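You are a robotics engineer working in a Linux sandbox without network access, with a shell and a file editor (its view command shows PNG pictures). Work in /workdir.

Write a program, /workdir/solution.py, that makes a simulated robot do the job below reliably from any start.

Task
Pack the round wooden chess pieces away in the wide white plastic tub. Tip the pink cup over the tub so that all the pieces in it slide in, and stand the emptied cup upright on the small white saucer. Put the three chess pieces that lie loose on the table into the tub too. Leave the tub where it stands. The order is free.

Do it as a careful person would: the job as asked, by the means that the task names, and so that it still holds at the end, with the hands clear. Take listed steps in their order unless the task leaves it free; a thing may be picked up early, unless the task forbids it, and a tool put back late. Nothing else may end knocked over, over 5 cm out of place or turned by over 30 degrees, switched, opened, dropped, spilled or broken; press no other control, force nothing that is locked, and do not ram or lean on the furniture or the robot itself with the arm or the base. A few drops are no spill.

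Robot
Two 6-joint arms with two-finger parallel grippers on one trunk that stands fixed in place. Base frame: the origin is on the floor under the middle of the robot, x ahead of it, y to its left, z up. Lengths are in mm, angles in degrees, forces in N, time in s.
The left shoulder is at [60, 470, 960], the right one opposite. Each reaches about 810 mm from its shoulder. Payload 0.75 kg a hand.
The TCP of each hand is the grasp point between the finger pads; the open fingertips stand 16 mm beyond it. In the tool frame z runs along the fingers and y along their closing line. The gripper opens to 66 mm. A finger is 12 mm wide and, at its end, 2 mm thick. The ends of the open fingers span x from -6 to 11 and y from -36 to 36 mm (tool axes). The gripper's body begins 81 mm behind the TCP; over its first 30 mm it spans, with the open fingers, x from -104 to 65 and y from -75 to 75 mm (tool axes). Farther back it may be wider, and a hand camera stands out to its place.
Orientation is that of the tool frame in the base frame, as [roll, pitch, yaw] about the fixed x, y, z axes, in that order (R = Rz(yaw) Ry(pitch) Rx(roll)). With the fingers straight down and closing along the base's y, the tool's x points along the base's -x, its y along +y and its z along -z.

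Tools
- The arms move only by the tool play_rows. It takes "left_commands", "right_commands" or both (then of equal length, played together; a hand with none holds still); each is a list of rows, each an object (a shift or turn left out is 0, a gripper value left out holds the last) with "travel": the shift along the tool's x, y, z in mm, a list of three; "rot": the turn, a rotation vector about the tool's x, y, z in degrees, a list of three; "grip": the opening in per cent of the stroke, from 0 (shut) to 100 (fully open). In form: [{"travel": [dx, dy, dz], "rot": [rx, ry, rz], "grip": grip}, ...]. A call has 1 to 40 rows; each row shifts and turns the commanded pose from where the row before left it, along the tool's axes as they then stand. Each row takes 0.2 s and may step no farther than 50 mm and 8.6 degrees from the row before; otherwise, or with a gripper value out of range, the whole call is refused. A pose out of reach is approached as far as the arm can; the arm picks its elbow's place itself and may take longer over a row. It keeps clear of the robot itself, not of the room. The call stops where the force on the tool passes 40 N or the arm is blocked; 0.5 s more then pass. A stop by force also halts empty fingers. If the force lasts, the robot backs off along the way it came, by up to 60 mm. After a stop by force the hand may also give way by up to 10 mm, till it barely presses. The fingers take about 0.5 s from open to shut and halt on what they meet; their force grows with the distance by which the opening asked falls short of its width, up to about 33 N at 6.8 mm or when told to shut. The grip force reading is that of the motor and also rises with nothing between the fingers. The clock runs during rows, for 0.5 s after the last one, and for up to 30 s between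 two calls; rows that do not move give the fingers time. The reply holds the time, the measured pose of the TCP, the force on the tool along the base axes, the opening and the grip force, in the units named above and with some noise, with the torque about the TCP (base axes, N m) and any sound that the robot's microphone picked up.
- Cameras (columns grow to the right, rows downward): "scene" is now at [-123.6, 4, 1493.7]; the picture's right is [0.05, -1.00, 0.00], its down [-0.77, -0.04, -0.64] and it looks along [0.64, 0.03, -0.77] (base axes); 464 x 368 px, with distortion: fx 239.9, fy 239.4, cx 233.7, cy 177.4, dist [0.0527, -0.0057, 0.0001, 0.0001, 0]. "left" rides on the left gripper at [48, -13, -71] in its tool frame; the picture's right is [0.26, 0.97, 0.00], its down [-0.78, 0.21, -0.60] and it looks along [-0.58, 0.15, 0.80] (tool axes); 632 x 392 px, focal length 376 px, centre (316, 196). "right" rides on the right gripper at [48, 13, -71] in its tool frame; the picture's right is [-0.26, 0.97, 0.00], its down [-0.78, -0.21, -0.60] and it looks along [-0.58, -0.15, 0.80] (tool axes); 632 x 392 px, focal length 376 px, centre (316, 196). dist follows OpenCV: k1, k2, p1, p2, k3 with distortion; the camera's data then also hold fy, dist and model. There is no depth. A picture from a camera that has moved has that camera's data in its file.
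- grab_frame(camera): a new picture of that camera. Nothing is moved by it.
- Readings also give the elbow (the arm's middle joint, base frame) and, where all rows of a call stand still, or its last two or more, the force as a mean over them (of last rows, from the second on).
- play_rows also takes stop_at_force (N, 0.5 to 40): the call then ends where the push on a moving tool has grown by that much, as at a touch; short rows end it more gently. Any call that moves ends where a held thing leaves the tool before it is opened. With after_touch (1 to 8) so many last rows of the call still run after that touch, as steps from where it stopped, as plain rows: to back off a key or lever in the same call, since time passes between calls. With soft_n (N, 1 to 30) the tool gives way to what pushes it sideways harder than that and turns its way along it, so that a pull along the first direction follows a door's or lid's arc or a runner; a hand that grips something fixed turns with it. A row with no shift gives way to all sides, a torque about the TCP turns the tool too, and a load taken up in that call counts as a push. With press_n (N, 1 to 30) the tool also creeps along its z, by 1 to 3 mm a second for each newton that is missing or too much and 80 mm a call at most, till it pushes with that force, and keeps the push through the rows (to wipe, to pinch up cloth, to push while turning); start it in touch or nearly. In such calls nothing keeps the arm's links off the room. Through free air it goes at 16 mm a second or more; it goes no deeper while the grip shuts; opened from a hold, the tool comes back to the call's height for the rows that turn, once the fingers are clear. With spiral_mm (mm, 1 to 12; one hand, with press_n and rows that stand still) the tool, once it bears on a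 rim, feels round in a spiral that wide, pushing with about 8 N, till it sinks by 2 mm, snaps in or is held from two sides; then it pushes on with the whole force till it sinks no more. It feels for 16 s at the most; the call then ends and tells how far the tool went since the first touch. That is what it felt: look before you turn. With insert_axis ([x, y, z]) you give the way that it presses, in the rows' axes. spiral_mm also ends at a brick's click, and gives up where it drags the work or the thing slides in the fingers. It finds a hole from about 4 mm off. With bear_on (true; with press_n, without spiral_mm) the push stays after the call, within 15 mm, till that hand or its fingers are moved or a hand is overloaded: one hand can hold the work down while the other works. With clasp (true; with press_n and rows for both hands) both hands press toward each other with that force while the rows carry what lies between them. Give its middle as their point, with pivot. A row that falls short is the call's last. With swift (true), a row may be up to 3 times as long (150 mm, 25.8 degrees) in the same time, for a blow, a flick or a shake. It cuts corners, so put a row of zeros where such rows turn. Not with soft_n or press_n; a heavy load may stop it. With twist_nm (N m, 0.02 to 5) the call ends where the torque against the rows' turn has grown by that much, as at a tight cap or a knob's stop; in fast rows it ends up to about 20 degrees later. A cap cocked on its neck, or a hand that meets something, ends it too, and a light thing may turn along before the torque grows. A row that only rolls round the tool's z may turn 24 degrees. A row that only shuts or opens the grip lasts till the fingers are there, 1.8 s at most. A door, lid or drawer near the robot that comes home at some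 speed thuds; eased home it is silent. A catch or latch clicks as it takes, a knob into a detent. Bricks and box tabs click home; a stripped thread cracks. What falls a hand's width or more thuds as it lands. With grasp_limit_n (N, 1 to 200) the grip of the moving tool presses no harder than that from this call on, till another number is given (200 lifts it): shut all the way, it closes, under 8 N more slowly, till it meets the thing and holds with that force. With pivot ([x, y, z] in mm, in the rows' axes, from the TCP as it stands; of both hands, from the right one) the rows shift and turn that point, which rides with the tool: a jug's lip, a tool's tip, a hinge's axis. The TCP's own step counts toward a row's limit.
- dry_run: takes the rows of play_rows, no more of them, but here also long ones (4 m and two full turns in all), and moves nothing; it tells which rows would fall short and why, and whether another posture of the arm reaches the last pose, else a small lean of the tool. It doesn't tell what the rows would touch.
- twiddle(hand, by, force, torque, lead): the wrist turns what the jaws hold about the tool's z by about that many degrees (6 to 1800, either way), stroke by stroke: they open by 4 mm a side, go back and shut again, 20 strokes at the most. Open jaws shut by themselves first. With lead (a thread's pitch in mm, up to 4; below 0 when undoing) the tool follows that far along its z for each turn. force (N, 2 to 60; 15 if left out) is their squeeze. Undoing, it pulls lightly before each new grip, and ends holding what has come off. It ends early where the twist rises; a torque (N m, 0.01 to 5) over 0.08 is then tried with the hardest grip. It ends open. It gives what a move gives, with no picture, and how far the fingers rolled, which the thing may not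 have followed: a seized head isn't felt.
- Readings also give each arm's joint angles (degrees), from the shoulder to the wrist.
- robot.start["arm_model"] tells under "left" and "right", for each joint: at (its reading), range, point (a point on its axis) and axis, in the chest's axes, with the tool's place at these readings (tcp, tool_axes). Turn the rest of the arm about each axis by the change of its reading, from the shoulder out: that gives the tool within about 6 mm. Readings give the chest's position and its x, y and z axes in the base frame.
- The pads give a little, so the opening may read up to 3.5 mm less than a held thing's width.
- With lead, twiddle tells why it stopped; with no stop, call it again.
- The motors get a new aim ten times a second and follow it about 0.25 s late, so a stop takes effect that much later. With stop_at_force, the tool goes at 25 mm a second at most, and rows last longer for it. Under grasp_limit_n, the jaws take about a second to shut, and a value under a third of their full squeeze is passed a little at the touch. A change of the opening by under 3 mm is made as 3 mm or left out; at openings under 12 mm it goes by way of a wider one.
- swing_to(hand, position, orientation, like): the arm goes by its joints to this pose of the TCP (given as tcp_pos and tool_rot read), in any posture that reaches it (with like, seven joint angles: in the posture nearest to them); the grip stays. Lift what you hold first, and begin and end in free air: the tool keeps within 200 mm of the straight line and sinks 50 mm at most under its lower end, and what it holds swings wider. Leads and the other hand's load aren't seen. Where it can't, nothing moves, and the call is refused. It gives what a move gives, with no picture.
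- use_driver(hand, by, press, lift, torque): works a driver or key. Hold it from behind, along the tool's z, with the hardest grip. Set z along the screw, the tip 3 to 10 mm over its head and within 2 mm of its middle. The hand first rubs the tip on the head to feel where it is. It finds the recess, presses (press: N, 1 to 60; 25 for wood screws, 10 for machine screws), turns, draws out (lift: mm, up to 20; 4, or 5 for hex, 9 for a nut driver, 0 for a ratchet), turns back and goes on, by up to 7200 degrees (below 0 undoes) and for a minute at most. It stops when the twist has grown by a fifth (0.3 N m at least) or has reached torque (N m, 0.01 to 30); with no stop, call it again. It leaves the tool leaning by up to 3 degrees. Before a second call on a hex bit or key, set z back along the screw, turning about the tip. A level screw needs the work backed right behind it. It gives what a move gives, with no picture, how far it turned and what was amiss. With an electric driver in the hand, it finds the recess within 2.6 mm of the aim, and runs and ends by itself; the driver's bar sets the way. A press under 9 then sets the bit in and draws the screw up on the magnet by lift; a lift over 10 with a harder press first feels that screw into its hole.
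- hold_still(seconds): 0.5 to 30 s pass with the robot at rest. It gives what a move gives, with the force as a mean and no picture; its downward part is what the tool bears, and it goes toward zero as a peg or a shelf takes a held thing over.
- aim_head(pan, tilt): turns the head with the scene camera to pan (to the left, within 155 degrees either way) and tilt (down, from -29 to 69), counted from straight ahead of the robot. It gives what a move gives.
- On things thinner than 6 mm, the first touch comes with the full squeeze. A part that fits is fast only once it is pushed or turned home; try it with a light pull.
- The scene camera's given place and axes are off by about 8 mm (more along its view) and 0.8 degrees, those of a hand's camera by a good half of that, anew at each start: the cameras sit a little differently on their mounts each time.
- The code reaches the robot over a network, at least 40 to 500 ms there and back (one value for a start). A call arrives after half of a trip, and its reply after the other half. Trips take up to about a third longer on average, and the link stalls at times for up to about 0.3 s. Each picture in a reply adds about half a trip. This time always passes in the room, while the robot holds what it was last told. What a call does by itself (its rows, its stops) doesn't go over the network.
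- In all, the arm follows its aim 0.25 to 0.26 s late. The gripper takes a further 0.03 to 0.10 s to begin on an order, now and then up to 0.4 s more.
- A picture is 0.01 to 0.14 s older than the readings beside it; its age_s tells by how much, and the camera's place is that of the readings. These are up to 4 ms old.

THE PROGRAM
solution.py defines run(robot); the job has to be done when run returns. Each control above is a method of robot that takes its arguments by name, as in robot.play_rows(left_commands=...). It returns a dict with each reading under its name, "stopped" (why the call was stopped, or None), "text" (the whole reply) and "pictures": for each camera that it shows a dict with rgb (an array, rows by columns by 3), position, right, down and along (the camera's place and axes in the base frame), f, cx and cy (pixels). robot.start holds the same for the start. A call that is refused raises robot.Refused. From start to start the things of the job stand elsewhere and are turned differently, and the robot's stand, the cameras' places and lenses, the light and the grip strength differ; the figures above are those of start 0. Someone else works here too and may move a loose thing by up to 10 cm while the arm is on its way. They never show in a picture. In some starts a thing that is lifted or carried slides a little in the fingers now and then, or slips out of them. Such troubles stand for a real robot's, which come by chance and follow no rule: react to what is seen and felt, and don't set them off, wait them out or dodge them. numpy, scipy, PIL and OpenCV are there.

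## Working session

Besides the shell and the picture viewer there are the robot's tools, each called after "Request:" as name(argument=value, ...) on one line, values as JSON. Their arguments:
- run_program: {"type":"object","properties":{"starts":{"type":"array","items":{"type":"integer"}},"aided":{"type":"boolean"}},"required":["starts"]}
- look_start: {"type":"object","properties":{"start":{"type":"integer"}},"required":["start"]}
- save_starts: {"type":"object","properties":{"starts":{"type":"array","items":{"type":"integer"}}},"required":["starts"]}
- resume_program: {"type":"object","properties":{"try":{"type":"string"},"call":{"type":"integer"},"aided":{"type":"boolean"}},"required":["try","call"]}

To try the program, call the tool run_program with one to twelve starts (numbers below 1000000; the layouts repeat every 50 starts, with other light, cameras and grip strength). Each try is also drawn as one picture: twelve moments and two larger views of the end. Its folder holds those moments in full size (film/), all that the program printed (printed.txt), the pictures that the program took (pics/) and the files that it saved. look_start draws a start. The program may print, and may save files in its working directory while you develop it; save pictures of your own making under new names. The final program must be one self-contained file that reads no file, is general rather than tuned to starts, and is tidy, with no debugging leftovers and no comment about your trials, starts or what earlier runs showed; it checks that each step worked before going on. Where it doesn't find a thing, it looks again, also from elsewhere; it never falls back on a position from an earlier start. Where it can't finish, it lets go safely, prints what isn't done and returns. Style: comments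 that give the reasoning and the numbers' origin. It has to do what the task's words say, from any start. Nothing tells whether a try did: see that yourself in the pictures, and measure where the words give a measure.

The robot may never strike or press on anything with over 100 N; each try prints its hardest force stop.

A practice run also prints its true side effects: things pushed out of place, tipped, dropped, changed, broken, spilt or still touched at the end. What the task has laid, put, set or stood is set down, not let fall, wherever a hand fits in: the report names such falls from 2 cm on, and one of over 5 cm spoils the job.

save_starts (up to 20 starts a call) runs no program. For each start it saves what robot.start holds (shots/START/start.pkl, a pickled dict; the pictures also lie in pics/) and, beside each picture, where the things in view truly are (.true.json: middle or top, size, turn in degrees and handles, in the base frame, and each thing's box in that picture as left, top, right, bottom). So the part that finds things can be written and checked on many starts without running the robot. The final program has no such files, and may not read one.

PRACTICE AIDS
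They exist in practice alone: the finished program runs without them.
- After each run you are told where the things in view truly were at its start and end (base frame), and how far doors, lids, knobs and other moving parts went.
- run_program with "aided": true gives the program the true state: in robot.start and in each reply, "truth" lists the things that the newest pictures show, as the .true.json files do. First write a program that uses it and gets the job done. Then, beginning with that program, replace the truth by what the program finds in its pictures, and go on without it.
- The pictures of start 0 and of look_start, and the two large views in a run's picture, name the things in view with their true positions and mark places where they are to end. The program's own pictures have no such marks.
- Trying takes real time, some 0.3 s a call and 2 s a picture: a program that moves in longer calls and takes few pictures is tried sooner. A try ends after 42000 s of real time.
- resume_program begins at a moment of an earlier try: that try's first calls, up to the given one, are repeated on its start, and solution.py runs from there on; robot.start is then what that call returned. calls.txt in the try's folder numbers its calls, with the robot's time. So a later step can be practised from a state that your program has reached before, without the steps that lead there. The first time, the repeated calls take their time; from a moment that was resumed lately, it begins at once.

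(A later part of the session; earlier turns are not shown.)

```bash
cd /workdir; cat > survey.py <<'E'
import json,pickle,glob,numpy as np,cv2
ims=[]
for s in range(30):
    try: d=pickle.load(open(f'shots/{s}/start.pkl','rb'))
    except: continue
    T={}
    for c in ['scene','left','right']:
        for t in json.load(open(f'shots/{s}/pics/000_{c}.true.json'))['things']: T[t['name']]=t
    print('---',s,d['chest position'],d['head pan, tilt'],d['left_tcp_pos'],d['right_tcp_pos'],d['pictures']['scene']['position'],d['pictures']['scene']['f'],d['pictures']['left']['f'])
    for n,t in T.items(): print('   ',n,t['centre'],t['size'],t['yaw'],t['tilt'],t['foot_top_z'])
    ims.append(d['pictures']['scene']['rgb'])
E
python3 survey.py
```

```text
--- 0 [0.0, 0.1, 959.9] [2.7, 50.2] [333.9, 118.3, 1046.7] [330.3, -127.9, 1047.1] [-123.6    4.  1493.7] 239.9 375.8
    plastic cup [400.0, 200.0, 755.0] [64.0, 64.0, 50.0] 90.0 0 [730.0, 780.0]
    coconut basin [498.0, -2.0, 760.0] [213.0, 213.0, 61.0] -107.0 0 [730.0, 791.0]
    red adviser chess piece [400.0, 200.0, 755.0] [32.0, 30.0, 14.0] 90.0 0 [748.0, 762.0]
    red elephant chess piece [400.0, 200.0, 741.0] [32.0, 30.0, 14.0] 90.0 0 [734.0, 748.0]
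    dipping dish [243.0, 213.0, 741.0] [80.0, 80.0, 22.0] 34.0 0 [730.0, 752.0]
    black general chess piece [573.0, -273.0, 737.0] [32.0, 30.0, 14.0] 49.0 0 [730.0, 744.0]
    black elephant chess piece [364.0, -176.0, 737.0] [32.0, 30.0, 14.0] -63.0 0 [730.0, 744.0]
    red horse chess piece [330.0, -42.0, 737.0] [32.0, 30.0, 14.0] -158.0 0 [730.0, 744.0]
    folding table [450.0, 0.0, 365.0] [800.0, 600.0, 730.0] 90.0 0 [0.0, 730.0]
--- 1 [-0.1, -0.0, 959.9] [-13.0, 49.9] [341.2, 94.7, 1045.4] [309.3, -172.9, 1097.2] [-125.3  -18.8 1494.2] 209.8 375.8
    plastic cup [450.0, 150.0, 755.0] [64.0, 64.0, 50.0] 90.0 0 [730.0, 780.0]
    coconut basin [562.0, -16.0, 760.0] [213.0, 213.0, 61.0] -85.0 0 [730.0, 791.0]
    red adviser chess piece [450.0, 150.0, 755.0] [32.0, 30.0, 14.0] 90.0 0 [748.0, 762.0]
    red elephant chess piece [450.0, 150.0, 741.0] [32.0, 30.0, 14.0] 90.0 0 [734.0, 748.0]
    dipping dish [233.0, 33.0, 741.0] [80.0, 80.0, 22.0] 175.0 0 [730.0, 752.0]
    black general chess piece [567.0, -307.0, 737.0] [32.0, 30.0, 14.0] 139.0 0 [730.0, 744.0]
    black elephant chess piece [272.0, -107.0, 737.0] [32.0, 30.0, 14.0] 24.0 0 [730.0, 744.0]
    red horse chess piece [340.0, 25.0, 737.0] [32.0, 30.0, 14.0] -136.0 0 [730.0, 744.0]
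--- 2 [-0.0, 0.0, 960.0] [7.2, 44.7] [284.2, 212.0, 1125.7] [286.0, -50.5, 1085.6] [-118.7   11.1 1502. ] 211.2 375.8
    plastic cup [450.0, 250.0, 755.0] [64.0, 64.0, 50.0] 90.0 0 [730.0, 780.0]
    coconut basin [542.0, 80.0, 760.0] [213.0, 213.0, 61.0] 93.0 0 [730.0, 791.0]
    red adviser chess piece [450.0, 250.0, 755.0] [32.0, 30.0, 14.0] 90.0 0 [748.0, 762.0]
    dipping dish [349.0, 301.0, 741.0] [80.0, 80.0, 22.0] 51.0 0 [730.0, 752.0]
    black general chess piece [454.0, -69.0, 737.0] [32.0, 30.0, 14.0] 160.0 0 [730.0, 744.0]
    black elephant chess piece [272.0, 43.0, 737.0] [32.0, 30.0, 14.0] 9.0 0 [730.0, 744.0]
    red horse chess piece [355.0, 18.0, 737.0] [32.0, 30.0, 14.0] 57.0 0 [730.0, 744.0]
--- 3 [-0.0, 0.1, 959.9] [6.0, 53.7] [330.9, 126.6, 1046.2] [274.3, -93.4, 1070.1] [-127.9    8.3 1488.8] 172.5 375.8
    plastic cup [400.0, 200.0, 755.0] [64.0, 64.0, 50.0] 90.0 0 [730.0, 780.0]
    coconut basin [530.0, 0.0, 760.0] [213.0, 213.0, 61.0] 90.0 0 [730.0, 791.0]
    red adviser chess piece [400.0, 200.0, 755.0] [32.0, 30.0, 14.0] 90.0 0 [748.0, 762.0]
    red elephant chess piece [400.0, 200.0, 741.0] [32.0, 30.0, 14.0] 90.0 0 [734.0, 748.0]
    dipping dish [258.0, 227.0, 741.0] [80.0, 80.0, 22.0] 100.0 0 [730.0, 752.0]
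    black general chess piece [431.0, -204.0, 737.0] [32.0, 30.0, 14.0] -90.0 0 [730.0, 744.0]
    black elephant chess piece [355.0, 5.0, 737.0] [32.0, 30.0, 14.0] 44.0 0 [730.0, 744.0]
    red horse chess piece [280.0, -109.0, 737.0] [32.0, 30.0, 14.0] 4.0 0 [730.0, 744.0]
    folding table [450.0, 0.0, 365.0] [800.0, 600.0, 730.0] 90.0 0 [0.0, 730.0]
--- 4 [0.1, -0.1, 960.1] [-11.4, 61.3] [318.1, 155.3, 1047.6] [326.2, -137.6, 1046.7] [-138.2  -13.9 1479. ] 190.1 375.8
    plastic cup [450.0, 250.0, 755.0] [64.0, 64.0, 50.0] 90.0 0 [730.0, 780.0]
    coconut basin [546.0, 30.0, 760.0] [213.0, 213.0, 61.0] -4.0 0 [730.0, 791.0]
    red adviser chess piece [450.0, 250.0, 755.0] [32.0, 30.0, 14.0] 90.0 0 [748.0, 762.0]
    dipping dish [333.0, 236.0, 741.0] [80.0, 80.0, 22.0] 26.0 0 [730.0, 752.0]
    black general chess piece [516.0, -217.0, 737.0] [32.0, 30.0, 14.0] 134.0 0 [730.0, 744.0]
    black elephant chess piece [306.0, -77.0, 737.0] [32.0, 30.0, 14.0] 71.0 0 [730.0, 744.0]
    red horse chess piece [247.0, 55.0, 737.0] [32.0, 30.0, 14.0] -42.0 0 [730.0, 744.0]
--- 5 [0.0, -0.1, 960.0] [9.5, 48.8] [274.9, 92.4, 1084.4] [363.5, -206.4, 1047.7] [-123.1   14.  1495.9] 215.1 375.8
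    plastic cup [450.0, 150.0, 755.0] [64.0, 64.0, 50.0] 90.0 0 [730.0, 780.0]
    coconut basin [580.0, -50.0, 760.0] [213.0, 213.0, 61.0] 90.0 0 [730.0, 791.0]
    red adviser chess piece [450.0, 150.0, 755.0] [32.0, 30.0, 14.0] 90.0 0 [748.0, 762.0]
    dipping dish [303.0, 117.0, 741.0] [80.0, 80.0, 22.0] -175.0 0 [730.0, 752.0]
    black general chess piece [585.0, -215.0, 737.0] [32.0, 30.0, 14.0] -5.0 0 [730.0, 744.0]
    black elephant chess piece [421.0, -260.0, 737.0] [32.0, 30.0, 14.0] 127.0 0 [730.0, 744.0]
    red horse chess piece [293.0, -29.0, 737.0] [32.0, 30.0, 14.0] 132.0 0 [730.0, 744.0]
--- 6 [-0.0, -0.2, 960.1] [0.1, 53.2] [284.4, 212.2, 1121.1] [337.4, -107.0, 1046.6] [-1.2680e+02  1.0000e-01  1.4895e+03] 215.0 375.8
    plastic cup [500.0, 300.0, 755.0] [64.0, 64.0, 50.0] 90.0 0 [730.0, 780.0]
    coconut basin [597.0, 99.0, 760.0] [213.0, 213.0, 61.0] -97.0 0 [730.0, 791.0]
    red adviser chess piece [500.0, 300.0, 755.0] [32.0, 30.0, 14.0] 90.0 0 [748.0, 762.0]
    dipping dish [305.0, 181.0, 741.0] [80.0, 80.0, 22.0] 76.0 0 [730.0, 752.0]
    black general chess piece [418.0, -151.0, 737.0] [32.0, 30.0, 14.0] 129.0 0 [730.0, 744.0]
    black elephant chess piece [433.0, -82.0, 737.0] [32.0, 30.0, 14.0] -101.0 0 [730.0, 744.0]
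    red horse chess piece [354.0, 4.0, 737.0] [32.0, 30.0, 14.0] 113.0 0 [730.0, 744.0]
--- 7 [0.1, -0.1, 959.9] [1.1, 57.7] [282.8, 64.9, 1047.0] [304.6, -181.0, 1103.1] [-1.3220e+02  1.4000e+00  1.4834e+03] 230.7 375.8
    plastic cup [400.0, 200.0, 755.0] [64.0, 64.0, 50.0] 90.0 0 [730.0, 780.0]
    coconut basin [493.0, -21.0, 760.0] [213.0, 213.0, 61.0] 83.0 0 [730.0, 791.0]
    red adviser chess piece [400.0, 200.0, 755.0] [32.0, 30.0, 14.0] 90.0 0 [748.0, 762.0]
    dipping dish [277.0, 122.0, 741.0] [80.0, 80.0, 22.0] -89.0 0 [730.0, 752.0]
    black general chess piece [502.0, -329.0, 737.0] [32.0, 30.0, 14.0] -137.0 0 [730.0, 744.0]
    black elephant chess piece [243.0, -201.0, 737.0] [32.0, 30.0, 14.0] 85.0 0 [730.0, 744.0]
    red horse chess piece [310.0, -101.0, 737.0] [32.0, 30.0, 14.0] 118.0 0 [730.0, 744.0]
--- 8 [0.2, -0.1, 960.0] [12.5, 57.3] [339.1, 102.3, 1046.5] [331.5, -123.3, 1046.6] [-133.4   16.3 1484. ] 187.4 375.8
    plastic cup [450.0, 200.0, 755.0] [64.0, 64.0, 50.0] 90.0 0 [730.0, 780.0]
    coconut basin [559.0, 15.0, 760.0] [213.0, 213.0, 61.0] 175.0 0 [730.0, 791.0]
    red adviser chess piece [450.0, 200.0, 755.0] [32.0, 30.0, 14.0] 90.0 0 [748.0, 762.0]
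    dipping dish [243.0, 168.0, 741.0] [80.0, 80.0, 22.0] 74.0 0 [730.0, 752.0]
    black general chess piece [396.0, -276.0, 737.0] [32.0, 30.0, 14.0] -6.0 0 [730.0, 744.0]
    black elephant chess piece [485.0, -137.0, 737.0] [32.0, 30.0, 14.0] -37.0 0 [730.0, 744.0]
    red horse chess piece [308.0, -37.0, 737.0] [32.0, 30.0, 14.0] -15.0 0 [730.0, 744.0]
    folding table [500.0, 0.0, 365.0] [800.0, 600.0, 730.0] 90.0 0 [0.0, 730.0]
--- 9 [-0.0, -0.1, 959.9] [-4.3, 56.1] [311.5, 169.2, 1098.8] [340.5, -97.7, 1046.5] [-130.3   -5.8 1485.5] 197.2 375.8
    plastic cup [450.0, 250.0, 755.0] [64.0, 64.0, 50.0] 90.0 0 [730.0, 780.0]
    coconut basin [580.0, 50.0, 760.0] [213.0, 213.0, 61.0] 90.0 0 [730.0, 791.0]
    red adviser chess piece [450.0, 250.0, 755.0] [32.0, 30.0, 14.0] 90.0 0 [748.0, 762.0]
    red elephant chess piece [450.0, 250.0, 741.0] [32.0, 30.0, 14.0] 90.0 0 [734.0, 748.0]
    dipping dish [251.0, 126.0, 741.0] [80.0, 80.0, 22.0] -85.0 0 [730.0, 752.0]
    black general chess piece [371.0, -207.0, 737.0] [32.0, 30.0, 14.0] 22.0 0 [730.0, 744.0]
    black elephant chess piece [283.0, -105.0, 737.0] [32.0, 30.0, 14.0] -88.0 0 [730.0, 744.0]
    red horse chess piece [375.0, 159.0, 737.0] [32.0, 30.0, 14.0] -31.0 0 [730.0, 744.0]
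--- 10 [-0.1, 0.0, 960.0] [8.4, 58.2] [325.6, 139.2, 1046.4] [384.8, -237.4, 1047.4] [-133.6   10.8 1482.8] 187.1 375.8
    plastic cup [400.0, 200.0, 755.0] [64.0, 64.0, 50.0] 90.0 0 [730.0, 780.0]
    coconut basin [503.0, 37.0, 760.0] [213.0, 213.0, 61.0] -179.0 0 [730.0, 791.0]
    red adviser chess piece [400.0, 200.0, 755.0] [32.0, 30.0, 14.0] 90.0 0 [748.0, 762.0]
    red elephant chess piece [400.0, 200.0, 741.0] [32.0, 30.0, 14.0] 90.0 0 [734.0, 748.0]
    dipping dish [252.0, 67.0, 741.0] [80.0, 80.0, 22.0] -56.0 0 [730.0, 752.0]
    black general chess piece [341.0, -222.0, 737.0] [32.0, 30.0, 14.0] 53.0 0 [730.0, 744.0]
    black elephant chess piece [236.0, -198.0, 737.0] [32.0, 30.0, 14.0] -107.0 0 [730.0, 744.0]
    red horse chess piece [268.0, -98.0, 737.0] [32.0, 30.0, 14.0] 167.0 0 [730.0, 744.0]
    folding table [450.0, 0.0, 365.0] [800.0, 600.0, 730.0] 90.0 0 [0.0, 730.0]
--- 11 [-0.1, 0.1, 959.9] [7.9, 43.0] [342.6, 90.4, 1045.4] [321.3, -148.9, 1047.7] [-117.3   12.5 1504.8] 171.0 375.8
    plastic cup [500.0, 200.0, 755.0] [64.0, 64.0, 50.0] 90.0 0 [730.0, 780.0]
    coconut basin [580.0, -2.0, 760.0] [213.0, 213.0, 61.0] 89.0 0 [730.0, 791.0]
    red adviser chess piece [500.0, 200.0, 755.0] [32.0, 30.0, 14.0] 90.0 0 [748.0, 762.0]
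    dipping dish [297.0, 134.0, 741.0] [80.0, 80.0, 22.0] 134.0 0 [730.0, 752.0]
    black general chess piece [487.0, -212.0, 737.0] [32.0, 30.0, 14.0] 1.0 0 [730.0, 744.0]
    black elephant chess piece [347.0, -175.0, 737.0] [32.0, 30.0, 14.0] -175.0 0 [730.0, 744.0]
    red horse chess piece [326.0, -93.0, 737.0] [32.0, 30.0, 14.0] -143.0 0 [730.0, 744.0]
--- 12 [0.0, 0.1, 959.9] [-15.0, 47.1] [282.8, 66.5, 1089.6] [312.8, -166.6, 1074.5] [-123.3  -22.5 1498.5] 224.1 375.8
    plastic cup [500.0, -300.0, 755.0] [64.0, 64.0, 50.0] -90.0 0 [730.0, 780.0]
    coconut basin [370.0, -100.0, 760.0] [213.0, 213.0, 61.0] -90.0 0 [730.0, 791.0]
    red adviser chess piece [500.0, -300.0, 755.0] [32.0, 30.0, 14.0] -90.0 0 [748.0, 762.0]
    dipping dish [703.0, -293.0, 741.0] [80.0, 80.0, 22.0] -126.0 0 [730.0, 752.0]
    black general chess piece [416.0, 106.0, 737.0] [32.0, 30.0, 14.0] 142.0 0 [730.0, 744.0]
    black elephant chess piece [502.0, 78.0, 737.0] [32.0, 30.0, 14.0] -75.0 0 [730.0, 744.0]
    red horse chess piece [569.0, 27.0, 737.0] [32.0, 30.0, 14.0] 163.0 0 [730.0, 744.0]
    detergent tablet [230.0, -60.0, 743.0] [30.0, 36.0, 18.0] -90.0 0 [734.0, 752.0]
    detergent tablet tray [230.0, -100.0, 737.0] [130.0, 50.0, 14.0] -90.0 0 [730.0, 744.0]
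--- 13 [0.0, -0.2, 960.0] [4.5, 58.5] [281.5, 71.2, 1045.5] [320.9, -149.9, 1047.1] [-133.4    5.8 1482.4] 225.7 375.8
    plastic cup [450.0, 150.0, 755.0] [64.0, 64.0, 50.0] 90.0 0 [730.0, 780.0]
    coconut basin [547.0, -37.0, 760.0] [213.0, 213.0, 61.0] -168.0 0 [730.0, 791.0]
    red adviser chess piece [450.0, 150.0, 755.0] [32.0, 30.0, 14.0] 90.0 0 [748.0, 762.0]
    dipping dish [343.0, 152.0, 741.0] [80.0, 80.0, 22.0] 166.0 0 [730.0, 752.0]
    black general chess piece [414.0, -234.0, 737.0] [32.0, 30.0, 14.0] 151.0 0 [730.0, 744.0]
    black elephant chess piece [346.0, -190.0, 737.0] [32.0, 30.0, 14.0] -80.0 0 [730.0, 744.0]
    red horse chess piece [246.0, -3.0, 737.0] [32.0, 30.0, 14.0] -28.0 0 [730.0, 744.0]
--- 14 [-0.0, -0.1, 960.2] [13.0, 52.0] [348.0, 232.5, 1079.0] [282.0, -66.0, 1070.4] [-127.5   18.3 1491.3] 240.8 375.8
    plastic cup [500.0, 300.0, 755.0] [64.0, 64.0, 50.0] 90.0 0 [730.0, 780.0]
    coconut basin [593.0, 119.0, 760.0] [213.0, 213.0, 61.0] 97.0 0 [730.0, 791.0]
    red adviser chess piece [500.0, 300.0, 755.0] [32.0, 30.0, 14.0] 90.0 0 [748.0, 762.0]
    dipping dish [316.0, 179.0, 741.0] [80.0, 80.0, 22.0] 110.0 0 [730.0, 752.0]
    black general chess piece [515.0, -229.0, 737.0] [32.0, 30.0, 14.0] 53.0 0 [730.0, 744.0]
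    black elephant chess piece [335.0, -3.0, 737.0] [32.0, 30.0, 14.0] -79.0 0 [730.0, 744.0]
    red horse chess piece [398.0, 66.0, 737.0] [32.0, 30.0, 14.0] -8.0 0 [730.0, 744.0]
--- 15 [-0.0, 0.0, 959.9] [-5.0, 54.3] [320.6, 151.5, 1047.2] [328.9, -131.5, 1046.7] [-128.3   -6.8 1488. ] 187.9 375.8
    plastic cup [400.0, 200.0, 755.0] [64.0, 64.0, 50.0] 90.0 0 [730.0, 780.0]
    coconut basin [497.0, 6.0, 760.0] [213.0, 213.0, 61.0] 76.0 0 [730.0, 791.0]
    red adviser chess piece [400.0, 200.0, 755.0] [32.0, 30.0, 14.0] 90.0 0 [748.0, 762.0]
    red elephant chess piece [400.0, 200.0, 741.0] [32.0, 30.0, 14.0] 90.0 0 [734.0, 748.0]
    dipping dish [246.0, 107.0, 741.0] [80.0, 80.0, 22.0] -65.0 0 [730.0, 752.0]
    black general chess piece [377.0, -210.0, 737.0] [32.0, 30.0, 14.0] -153.0 0 [730.0, 744.0]
    black elephant chess piece [241.0, -31.0, 737.0] [32.0, 30.0, 14.0] -103.0 0 [730.0, 744.0]
    red horse chess piece [289.0, -8.0, 737.0] [32.0, 30.0, 14.0] -96.0 0 [730.0, 744.0]
    folding table [450.0, 0.0, 365.0] [800.0, 600.0, 730.0] 90.0 0 [0.0, 730.0]
--- 16 [0.1, -0.0, 960.0] [0.0, 55.3] [334.0, 119.2, 1045.6] [308.2, -174.7, 1097.5] [-129.2   -0.  1486.7] 203.7 375.8
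    plastic cup [450.0, 200.0, 755.0] [64.0, 64.0, 50.0] 90.0 0 [730.0, 780.0]
    coconut basin [567.0, -26.0, 760.0] [213.0, 213.0, 61.0] 91.0 0 [730.0, 791.0]
    red adviser chess piece [450.0, 200.0, 755.0] [32.0, 30.0, 14.0] 90.0 0 [748.0, 762.0]
    dipping dish [328.0, 174.0, 741.0] [80.0, 80.0, 22.0] 8.0 0 [730.0, 752.0]
    black general chess piece [417.0, -210.0, 737.0] [32.0, 30.0, 14.0] 37.0 0 [730.0, 744.0]
    black elephant chess piece [253.0, -55.0, 737.0] [32.0, 30.0, 14.0] 82.0 0 [730.0, 744.0]
    red horse chess piece [406.0, -104.0, 737.0] [32.0, 30.0, 14.0] 35.0 0 [730.0, 744.0]
--- 17 [-0.0, 0.2, 960.0] [11.5, 60.7] [324.3, 142.9, 1046.6] [311.0, -168.9, 1047.5] [-137.5   14.2 1479.5] 226.0 375.8
    plastic cup [400.0, 200.0, 755.0] [64.0, 64.0, 50.0] 90.0 0 [730.0, 780.0]
    coconut basin [530.0, 0.0, 760.0] [213.0, 213.0, 61.0] 90.0 0 [730.0, 791.0]
    red adviser chess piece [400.0, 200.0, 755.0] [32.0, 30.0, 14.0] 90.0 0 [748.0, 762.0]
    red elephant chess piece [400.0, 200.0, 741.0] [32.0, 30.0, 14.0] 90.0 0 [734.0, 748.0]
    dipping dish [312.0, 38.0, 741.0] [80.0, 80.0, 22.0] 25.0 0 [730.0, 752.0]
    black general chess piece [511.0, -179.0, 737.0] [32.0, 30.0, 14.0] -8.0 0 [730.0, 744.0]
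    black elephant chess piece [302.0, -58.0, 737.0] [32.0, 30.0, 14.0] -118.0 0 [730.0, 744.0]
    red horse chess piece [222.0, 3.0, 737.0] [32.0, 30.0, 14.0] 104.0 0 [730.0, 744.0]
    folding table [450.0, 0.0, 365.0] [800.0, 600.0, 730.0] 90.0 0 [0.0, 730.0]
--- 18 [-0.0, 0.1, 960.0] [6.0, 51.1] [275.7, 91.0, 1091.4] [303.3, -183.4, 1078.0] [-125.     8.6 1492.5] 212.0 375.8
    plastic cup [450.0, 150.0, 755.0] [64.0, 64.0, 50.0] 90.0 0 [730.0, 780.0]
    coconut basin [534.0, -46.0, 760.0] [213.0, 213.0, 61.0] 103.0 0 [730.0, 791.0]
    red adviser chess piece [450.0, 150.0, 755.0] [32.0, 30.0, 14.0] 90.0 0 [748.0, 762.0]
    dipping dish [239.0, 67.0, 741.0] [80.0, 80.0, 22.0] -66.0 0 [730.0, 752.0]
    black general chess piece [496.0, -223.0, 737.0] [32.0, 30.0, 14.0] 48.0 0 [730.0, 744.0]
    black elephant chess piece [385.0, -254.0, 737.0] [32.0, 30.0, 14.0] 53.0 0 [730.0, 744.0]
    red horse chess piece [362.0, -16.0, 737.0] [32.0, 30.0, 14.0] -81.0 0 [730.0, 744.0]
--- 19 [0.2, 0.2, 959.9] [-3.6, 58.2] [314.7, 162.8, 1088.2] [275.7, -88.6, 1074.3] [-132.9   -4.7 1482.8] 212.5 375.8
    plastic cup [450.0, 250.0, 755.0] [64.0, 64.0, 50.0] 90.0 0 [730.0, 780.0]
    coconut basin [550.0, 56.0, 760.0] [213.0, 213.0, 61.0] -175.0 0 [730.0, 791.0]
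    red adviser chess piece [450.0, 250.0, 755.0] [32.0, 30.0, 14.0] 90.0 0 [748.0, 762.0]
    dipping dish [354.0, 247.0, 741.0] [80.0, 80.0, 22.0] -90.0 0 [730.0, 752.0]
    black general chess piece [485.0, -187.0, 737.0] [32.0, 30.0, 14.0] 5.0 0 [730.0, 744.0]
    black elephant chess piece [237.0, -41.0, 737.0] [32.0, 30.0, 14.0] -152.0 0 [730.0, 744.0]
    red horse chess piece [395.0, -77.0, 737.0] [32.0, 30.0, 14.0] -168.0 0 [730.0, 744.0]
--- 20 [0.2, -0.0, 960.2] [-13.3, 57.9] [338.8, 104.3, 1046.8] [315.0, -161.4, 1047.2] [-134.4  -17.2 1483.2] 206.2 375.8
    plastic cup [400.0, 150.0, 755.0] [64.0, 64.0, 50.0] 90.0 0 [730.0, 780.0]
    coconut basin [491.0, -50.0, 760.0] [213.0, 213.0, 61.0] -79.0 0 [730.0, 791.0]
    red adviser chess piece [400.0, 150.0, 755.0] [32.0, 30.0, 14.0] 90.0 0 [748.0, 762.0]
    red elephant chess piece [400.0, 150.0, 741.0] [32.0, 30.0, 14.0] 90.0 0 [734.0, 748.0]
    dipping dish [240.0, 109.0, 741.0] [80.0, 80.0, 22.0] 167.0 0 [730.0, 752.0]
    black general chess piece [411.0, -236.0, 737.0] [32.0, 30.0, 14.0] -151.0 0 [730.0, 744.0]
    black elephant chess piece [278.0, -85.0, 737.0] [32.0, 30.0, 14.0] -24.0 0 [730.0, 744.0]
    red horse chess piece [325.0, -157.0, 737.0] [32.0, 30.0, 14.0] 139.0 0 [730.0, 744.0]
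    folding table [450.0, -50.0, 365.0] [800.0, 600.0, 730.0] 90.0 0 [0.0, 730.0]
--- 21 [0.0, -0.1, 959.9] [-10.3, 57.4] [362.5, 209.2, 1047.0] [323.5, -143.8, 1047.2] [-133.   -13.4 1483.9] 189.3 375.8
    plastic cup [450.0, 250.0, 755.0] [64.0, 64.0, 50.0] 90.0 0 [730.0, 780.0]
    coconut basin [563.0, 39.0, 760.0] [213.0, 213.0, 61.0] 88.0 0 [730.0, 791.0]
    red adviser chess piece [450.0, 250.0, 755.0] [32.0, 30.0, 14.0] 90.0 0 [748.0, 762.0]
    red elephant chess piece [450.0, 250.0, 741.0] [32.0, 30.0, 14.0] 90.0 0 [734.0, 748.0]
    dipping dish [252.0, 141.0, 741.0] [80.0, 80.0, 22.0] 50.0 0 [730.0, 752.0]
    black general chess piece [521.0, -231.0, 737.0] [32.0, 30.0, 14.0] -13.0 0 [730.0, 744.0]
    black elephant chess piece [324.0, -127.0, 737.0] [32.0, 30.0, 14.0] 119.0 0 [730.0, 744.0]
    red horse chess piece [253.0, 38.0, 737.0] [32.0, 30.0, 14.0] -62.0 0 [730.0, 744.0]
--- 22 [0.1, 0.0, 960.0] [-3.3, 41.7] [305.5, 179.5, 1103.2] [285.5, -50.2, 1045.3] [-115.4   -5.4 1506.8] 213.6 375.8
    plastic cup [500.0, 300.0, 755.0] [64.0, 64.0, 50.0] 90.0 0 [730.0, 780.0]
    coconut basin [603.0, 98.0, 760.0] [213.0, 213.0, 61.0] 105.0 0 [730.0, 791.0]
    red adviser chess piece [500.0, 300.0, 755.0] [32.0, 30.0, 14.0] 90.0 0 [748.0, 762.0]
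    dipping dish [381.0, 297.0, 741.0] [80.0, 80.0, 22.0] 35.0 0 [730.0, 752.0]
    black general chess piece [568.0, -207.0, 737.0] [32.0, 30.0, 14.0] 136.0 0 [730.0, 744.0]
    black elephant chess piece [326.0, -65.0, 737.0] [32.0, 30.0, 14.0] 79.0 0 [730.0, 744.0]
    red horse chess piece [404.0, 89.0, 737.0] [32.0, 30.0, 14.0] 133.0 0 [730.0, 744.0]
--- 23 [-0.0, -0.1, 960.0] [12.8, 58.1] [274.8, 93.7, 1076.6] [277.2, -86.0, 1074.1] [-134.5   16.5 1482.9] 237.7 375.8
    plastic cup [450.0, 250.0, 755.0] [64.0, 64.0, 50.0] 90.0 0 [730.0, 780.0]
    coconut basin [580.0, 50.0, 760.0] [213.0, 213.0, 61.0] 90.0 0 [730.0, 791.0]
    red adviser chess piece [450.0, 250.0, 755.0] [32.0, 30.0, 14.0] 90.0 0 [748.0, 762.0]
    dipping dish [327.0, 91.0, 741.0] [80.0, 80.0, 22.0] 161.0 0 [730.0, 752.0]
    black general chess piece [383.0, -186.0, 737.0] [32.0, 30.0, 14.0] 75.0 0 [730.0, 744.0]
    black elephant chess piece [266.0, -135.0, 737.0] [32.0, 30.0, 14.0] -165.0 0 [730.0, 744.0]
    red horse chess piece [443.0, -75.0, 737.0] [32.0, 30.0, 14.0] 173.0 0 [730.0, 744.0]
--- 24 [0.0, -0.0, 960.1] [-14.9, 49.4] [335.7, 112.8, 1046.7] [390.7, -309.4, 1079.7] [-125.5  -21.8 1495. ] 221.3 375.8
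    plastic cup [450.0, 150.0, 755.0] [64.0, 64.0, 50.0] 90.0 0 [730.0, 780.0]
    coconut basin [580.0, -50.0, 760.0] [213.0, 213.0, 61.0] 90.0 0 [730.0, 791.0]
    red adviser chess piece [450.0, 150.0, 755.0] [32.0, 30.0, 14.0] 90.0 0 [748.0, 762.0]
    red elephant chess piece [450.0, 150.0, 741.0] [32.0, 30.0, 14.0] 90.0 0 [734.0, 748.0]
    dipping dish [236.0, 3.0, 741.0] [80.0, 80.0, 22.0] 165.0 0 [730.0, 752.0]
    black general chess piece [517.0, -237.0, 737.0] [32.0, 30.0, 14.0] 86.0 0 [730.0, 744.0]
    black elephant chess piece [251.0, -196.0, 737.0] [32.0, 30.0, 14.0] -85.0 0 [730.0, 744.0]
    red horse chess piece [406.0, -149.0, 737.0] [32.0, 30.0, 14.0] 162.0 0 [730.0, 744.0]
--- 25 [-0.2, -0.1, 960.1] [-13.7, 45.1] [338.6, 104.8, 1046.8] [315.5, -160.5, 1047.5] [-120.9  -21.1 1501.6] 179.1 375.8
    plastic cup [500.0, 200.0, 755.0] [64.0, 64.0, 50.0] 90.0 0 [730.0, 780.0]
    coconut basin [593.0, -12.0, 760.0] [213.0, 213.0, 61.0] 165.0 0 [730.0, 791.0]
    red adviser chess piece [500.0, 200.0, 755.0] [32.0, 30.0, 14.0] 90.0 0 [748.0, 762.0]
    dipping dish [321.0, 50.0, 741.0] [80.0, 80.0, 22.0] -54.0 0 [730.0, 752.0]
    black general chess piece [582.0, -202.0, 737.0] [32.0, 30.0, 14.0] 65.0 0 [730.0, 744.0]
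    black elephant chess piece [345.0, -173.0, 737.0] [32.0, 30.0, 14.0] -72.0 0 [730.0, 744.0]
    red horse chess piece [369.0, -76.0, 737.0] [32.0, 30.0, 14.0] 150.0 0 [730.0, 744.0]
--- 26 [0.2, -0.0, 960.0] [-5.7, 52.0] [281.9, 68.6, 1046.5] [392.9, -252.3, 1047.3] [-125.9   -8.1 1491.3] 236.3 375.8
    plastic cup [500.0, 100.0, 755.0] [64.0, 64.0, 50.0] 90.0 0 [730.0, 780.0]
    coconut basin [630.0, -100.0, 760.0] [213.0, 213.0, 61.0] 90.0 0 [730.0, 791.0]
    red adviser chess piece [500.0, 100.0, 755.0] [32.0, 30.0, 14.0] 90.0 0 [748.0, 762.0]
    dipping dish [313.0, 21.0, 741.0] [80.0, 80.0, 22.0] 119.0 0 [730.0, 752.0]
    black general chess piece [485.0, -279.0, 737.0] [32.0, 30.0, 14.0] -18.0 0 [730.0, 744.0]
    black elephant chess piece [356.0, -117.0, 737.0] [32.0, 30.0, 14.0] 131.0 0 [730.0, 744.0]
    red horse chess piece [486.0, 15.0, 737.0] [32.0, 30.0, 14.0] 49.0 0 [730.0, 744.0]
--- 27 [-0.0, -0.2, 960.0] [6.3, 52.2] [311.8, 167.8, 1047.7] [332.3, -122.4, 1046.6] [-126.1    8.8 1490.9] 238.3 375.8
    plastic cup [450.0, 250.0, 755.0] [64.0, 64.0, 50.0] 90.0 0 [730.0, 780.0]
    coconut basin [561.0, -2.0, 760.0] [213.0, 213.0, 61.0] -1.0 0 [730.0, 791.0]
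    red adviser chess piece [450.0, 250.0, 755.0] [32.0, 30.0, 14.0] 90.0 0 [748.0, 762.0]
    dipping dish [271.0, 238.0, 741.0] [80.0, 80.0, 22.0] 174.0 0 [730.0, 752.0]
    black general chess piece [594.0, -205.0, 737.0] [32.0, 30.0, 14.0] -158.0 0 [730.0, 744.0]
    black elephant chess piece [301.0, -168.0, 737.0] [32.0, 30.0, 14.0] 165.0 0 [730.0, 744.0]
    red horse chess piece [355.0, -3.0, 737.0] [32.0, 30.0, 14.0] -177.0 0 [730.0, 744.0]
--- 28 [-0.0, 0.2, 960.0] [-4.3, 58.0] [314.6, 163.4, 1047.4] [324.8, -140.8, 1046.6] [-132.8   -5.6 1483.1] 184.4 375.8
    plastic cup [400.0, 200.0, 755.0] [64.0, 64.0, 50.0] 90.0 0 [730.0, 780.0]
    coconut basin [530.0, 0.0, 760.0] [213.0, 213.0, 61.0] 90.0 0 [730.0, 791.0]
    red adviser chess piece [400.0, 200.0, 755.0] [32.0, 30.0, 14.0] 90.0 0 [748.0, 762.0]
    red elephant chess piece [400.0, 200.0, 741.0] [32.0, 30.0, 14.0] 90.0 0 [734.0, 748.0]
    dipping dish [286.0, 54.0, 741.0] [80.0, 80.0, 22.0] -76.0 0 [730.0, 752.0]
    black general chess piece [429.0, -186.0, 737.0] [32.0, 30.0, 14.0] -79.0 0 [730.0, 744.0]
    black elephant chess piece [251.0, -42.0, 737.0] [32.0, 30.0, 14.0] -146.0 0 [730.0, 744.0]
    red horse chess piece [366.0, 17.0, 737.0] [32.0, 30.0, 14.0] -107.0 0 [730.0, 744.0]
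    folding table [450.0, 0.0, 365.0] [800.0, 600.0, 730.0] 90.0 0 [0.0, 730.0]
--- 29 [-0.1, -0.2, 960.0] [-10.4, 46.8] [363.2, 208.3, 1047.1] [334.9, -115.2, 1045.9] [-121.4  -15.7 1498.9] 201.6 375.8
    plastic cup [450.0, 250.0, 755.0] [64.0, 64.0, 50.0] 90.0 0 [730.0, 780.0]
    coconut basin [545.0, 48.0, 760.0] [213.0, 213.0, 61.0] 11.0 0 [730.0, 791.0]
    red adviser chess piece [450.0, 250.0, 755.0] [32.0, 30.0, 14.0] 90.0 0 [748.0, 762.0]
    red elephant chess piece [450.0, 250.0, 741.0] [32.0, 30.0, 14.0] 90.0 0 [734.0, 748.0]
    dipping dish [335.0, 228.0, 741.0] [80.0, 80.0, 22.0] -78.0 0 [730.0, 752.0]
    black general chess piece [469.0, -193.0, 737.0] [32.0, 30.0, 14.0] 24.0 0 [730.0, 744.0]
    black elephant chess piece [274.0, -27.0, 737.0] [32.0, 30.0, 14.0] -151.0 0 [730.0, 744.0]
    red horse chess piece [332.0, -61.0, 737.0] [32.0, 30.0, 14.0] -23.0 0 [730.0, 744.0]
```

```bash
cd /workdir; mkdir -p view; cat > mont.py <<'E'
import pickle,numpy as np,cv2,sys
def mont(ims,n):
    while len(ims)%n: ims.append(np.zeros_like(ims[0]))
    return np.vstack([np.hstack(ims[i:i+n]) for i in range(0,len(ims),n)])
if __name__=='__main__':
  for k in range(3):
    ims=[]
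    for s in range(k*12,min(30,k*12+12)):
        d=pickle.load(open(f'shots/{s}/start.pkl','rb'))
        im=d['pictures']['scene']['rgb'][:,:,::-1].copy()
        im=cv2.resize(im,(464,368))
        cv2.putText(im,str(s),(5,20),0,0.7,(0,255,255),2)
        ims.append(im)
    cv2.imwrite(f'view/scene{k}.png',mont(ims,4))
E
python3 mont.py; python3 -c "
import pickle
for s in range(30):
    d=pickle.load(open(f'shots/{s}/start.pkl','rb'))
    print(s,{c:(p['rgb'].shape,p['f'],p['cx'],p['cy'],p.get('dist')) for c,p in d['pictures'].items()})
"
```

```text
0 {'scene': ((368, 464, 3), 239.9, 233.7, 177.4, array([ 0.0527, -0.0057,  0.0001,  0.0001,  0.    ])), 'right': ((392, 632, 3), 375.8, 316.0, 196.0, None), 'left': ((392, 632, 3), 375.8, 316.0, 196.0, None)}
1 {'scene': ((368, 464, 3), 209.8, 233.7, 177.4, array([ 0.0527, -0.0057,  0.0001,  0.0001,  0.    ])), 'right': ((392, 632, 3), 375.8, 316.0, 196.0, None), 'left': ((392, 632, 3), 375.8, 316.0, 196.0, None)}
2 {'scene': ((368, 464, 3), 211.2, 233.7, 177.4, array([ 0.0527, -0.0057,  0.0001,  0.0001,  0.    ])), 'right': ((392, 632, 3), 375.8, 316.0, 196.0, None), 'left': ((392, 632, 3), 375.8, 316.0, 196.0, None)}
3 {'scene': ((368, 464, 3), 172.5, 233.7, 177.4, array([ 0.0527, -0.0057,  0.0001,  0.0001,  0.    ])), 'right': ((392, 632, 3), 375.8, 316.0, 196.0, None), 'left': ((392, 632, 3), 375.8, 316.0, 196.0, None)}
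4 {'scene': ((368, 464, 3), 190.1, 233.7, 177.4, array([ 0.0527, -0.0057,  0.0001,  0.0001,  0.    ])), 'right': ((392, 632, 3), 375.8, 316.0, 196.0, None), 'left': ((392, 632, 3), 375.8, 316.0, 196.0, None)}
5 {'scene': ((368, 464, 3), 215.1, 233.7, 177.4, array([ 0.0527, -0.0057,  0.0001,  0.0001,  0.    ])), 'right': ((392, 632, 3), 375.8, 316.0, 196.0, None), 'left': ((392, 632, 3), 375.8, 316.0, 196.0, None)}
6 {'scene': ((368, 464, 3), 215.0, 233.7, 177.4, array([ 0.0527, -0.0057,  0.0001,  0.0001,  0.    ])), 'right': ((392, 632, 3), 375.8, 316.0, 196.0, None), 'left': ((392, 632, 3), 375.8, 316.0, 196.0, None)}
7 {'scene': ((368, 464, 3), 230.7, 233.7, 177.4, array([ 0.0527, -0.0057,  0.0001,  0.0001,  0.    ])), 'right': ((392, 632, 3), 375.8, 316.0, 196.0, None), 'left': ((392, 632, 3), 375.8, 316.0, 196.0, None)}
8 {'scene': ((368, 464, 3), 187.4, 233.7, 177.4, array([ 0.0527, -0.0057,  0.0001,  0.0001,  0.    ])), 'right': ((392, 632, 3), 375.8, 316.0, 196.0, None), 'left': ((392, 632, 3), 375.8, 316.0, 196.0, None)}
9 {'scene': ((368, 464, 3), 197.2, 233.7, 177.4, array([ 0.0527, -0.0057,  0.0001,  0.0001,  0.    ])), 'right': ((392, 632, 3), 375.8, 316.0, 196.0, None), 'left': ((392, 632, 3), 375.8, 316.0, 196.0, None)}
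10 {'scene': ((368, 464, 3), 187.1, 233.7, 177.4, array([ 0.0527, -0.0057,  0.0001,  0.0001,  0.    ])), 'right': ((392, 632, 3), 375.8, 316.0, 196.0, None), 'left': ((392, 632, 3), 375.8, 316.0, 196.0, None)}
11 {'scene': ((368, 464, 3), 171.0, 233.7, 177.4, array([ 0.0527, -0.0057,  0.0001,  0.0001,  0.    ])), 'right': ((392, 632, 3), 375.8, 316.0, 196.0, None), 'left': ((392, 632, 3), 375.8, 316.0, 196.0, None)}
12 {'scene': ((368, 464, 3), 224.1, 233.7, 177.4, array([ 0.0527, -0.0057,  0.0001,  0.0001,  0.    ])), 'right': ((392, 632, 3), 375.8, 316.0, 196.0, None), 'left': ((392, 632, 3), 375.8, 316.0, 196.0, None)}
13 {'scene': ((368, 464, 3), 225.7, 233.7, 177.4, array([ 0.0527, -0.0057,  0.0001,  0.0001,  0.    ])), 'right': ((392, 632, 3), 375.8, 316.0, 196.0, None), 'left': ((392, 632, 3), 375.8, 316.0, 196.0, None)}
14 {'scene': ((368, 464, 3), 240.8, 233.7, 177.4, array([ 0.0527, -0.0057,  0.0001,  0.0001,  0.    ])), 'right': ((392, 632, 3), 375.8, 316.0, 196.0, None), 'left': ((392, 632, 3), 375.8, 316.0, 196.0, None)}
15 {'scene': ((368, 464, 3), 187.9, 233.7, 177.4, array([ 0.0527, -0.0057,  0.0001,  0.0001,  0.    ])), 'right': ((392, 632, 3), 375.8, 316.0, 196.0, None), 'left': ((392, 632, 3), 375.8, 316.0, 196.0, None)}
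16 {'scene': ((368, 464, 3), 203.7, 233.7, 177.4, array([ 0.0527, -0.0057,  0.0001,  0.0001,  0.    ])), 'right': ((392, 632, 3), 375.8, 316.0, 196.0, None), 'left': ((392, 632, 3), 375.8, 316.0, 196.0, None)}
17 {'scene': ((368, 464, 3), 226.0, 233.7, 177.4, array([ 0.0527, -0.0057,  0.0001,  0.0001,  0.    ])), 'right': ((392, 632, 3), 375.8, 316.0, 196.0, None), 'left': ((392, 632, 3), 375.8, 316.0, 196.0, None)}
18 {'scene': ((368, 464, 3), 212.0, 233.7, 177.4, array([ 0.0527, -0.0057,  0.0001,  0.0001,  0.    ])), 'right': ((392, 632, 3), 375.8, 316.0, 196.0, None), 'left': ((392, 632, 3), 375.8, 316.0, 196.0, None)}
19 {'scene': ((368, 464, 3), 212.5, 233.7, 177.4, array([ 0.0527, -0.0057,  0.0001,  0.0001,  0.    ])), 'right': ((392, 632, 3), 375.8, 316.0, 196.0, None), 'left': ((392, 632, 3), 375.8, 316.0, 196.0, None)}
20 {'scene': ((368, 464, 3), 206.2, 233.7, 177.4, array([ 0.0527, -0.0057,  0.0001,  0.0001,  0.    ])), 'right': ((392, 632, 3), 375.8, 316.0, 196.0, None), 'left': ((392, 632, 3), 375.8, 316.0, 196.0, None)}
21 {'scene': ((368, 464, 3), 189.3, 233.7, 177.4, array([ 0.0527, -0.0057,  0.0001,  0.0001,  0.    ])), 'right': ((392, 632, 3), 375.8, 316.0, 196.0, None), 'left': ((392, 632, 3), 375.8, 316.0, 196.0, None)}
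22 {'scene': ((368, 464, 3), 213.6, 233.7, 177.4, array([ 0.0527, -0.0057,  0.0001,  0.0001,  0.    ])), 'right': ((392, 632, 3), 375.8, 316.0, 196.0, None), 'left': ((392, 632, 3), 375.8, 316.0, 196.0, None)}
23 {'scene': ((368, 464, 3), 237.7, 233.7, 177.4, array([ 0.0527, -0.0057,  0.0001,  0.0001,  0.    ])), 'right': ((392, 632, 3), 375.8, 316.0, 196.0, None), 'left': ((392, 632, 3), 375.8, 316.0, 196.0, None)}
24 {'scene': ((368, 464, 3), 221.3, 233.7, 177.4, array([ 0.0527, -0.0057,  0.0001,  0.0001,  0.    ])), 'right': ((392, 632, 3), 375.8, 316.0, 196.0, None), 'left': ((392, 632, 3), 375.8, 316.0, 196.0, None)}
25 {'scene': ((368, 464, 3), 179.1, 233.7, 177.4, array([ 0.0527, -0.0057,  0.0001,  0.0001,  0.    ])), 'right': ((392, 632, 3), 375.8, 316.0, 196.0, None), 'left': ((392, 632, 3), 375.8, 316.0, 196.0, None)}
26 {'scene': ((368, 464, 3), 236.3, 233.7, 177.4, array([ 0.0527, -0.0057,  0.0001,  0.0001,  0.    ])), 'right': ((392, 632, 3), 375.8, 316.0, 196.0, None), 'left': ((392, 632, 3), 375.8, 316.0, 196.0, None)}
27 {'scene': ((368, 464, 3), 238.3, 233.7, 177.4, array([ 0.0527, -0.0057,  0.0001,  0.0001,  0.    ])), 'right': ((392, 632, 3), 375.8, 316.0, 196.0, None), 'left': ((392, 632, 3), 375.8, 316.0, 196.0, None)}
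28 {'scene': ((368, 464, 3), 184.4, 233.7, 177.4, array([ 0.0527, -0.0057,  0.0001,  0.0001,  0.    ])), 'right': ((392, 632, 3), 375.8, 316.0, 196.0, None), 'left': ((392, 632, 3), 375.8, 316.0, 196.0, None)}
29 {'scene': ((368, 464, 3), 201.6, 233.7, 177.4, array([ 0.0527, -0.0057,  0.0001,  0.0001,  0.    ])), 'right': ((392, 632, 3), 375.8, 316.0, 196.0, None), 'left': ((392, 632, 3), 375.8, 316.0, 196.0, None)}
```

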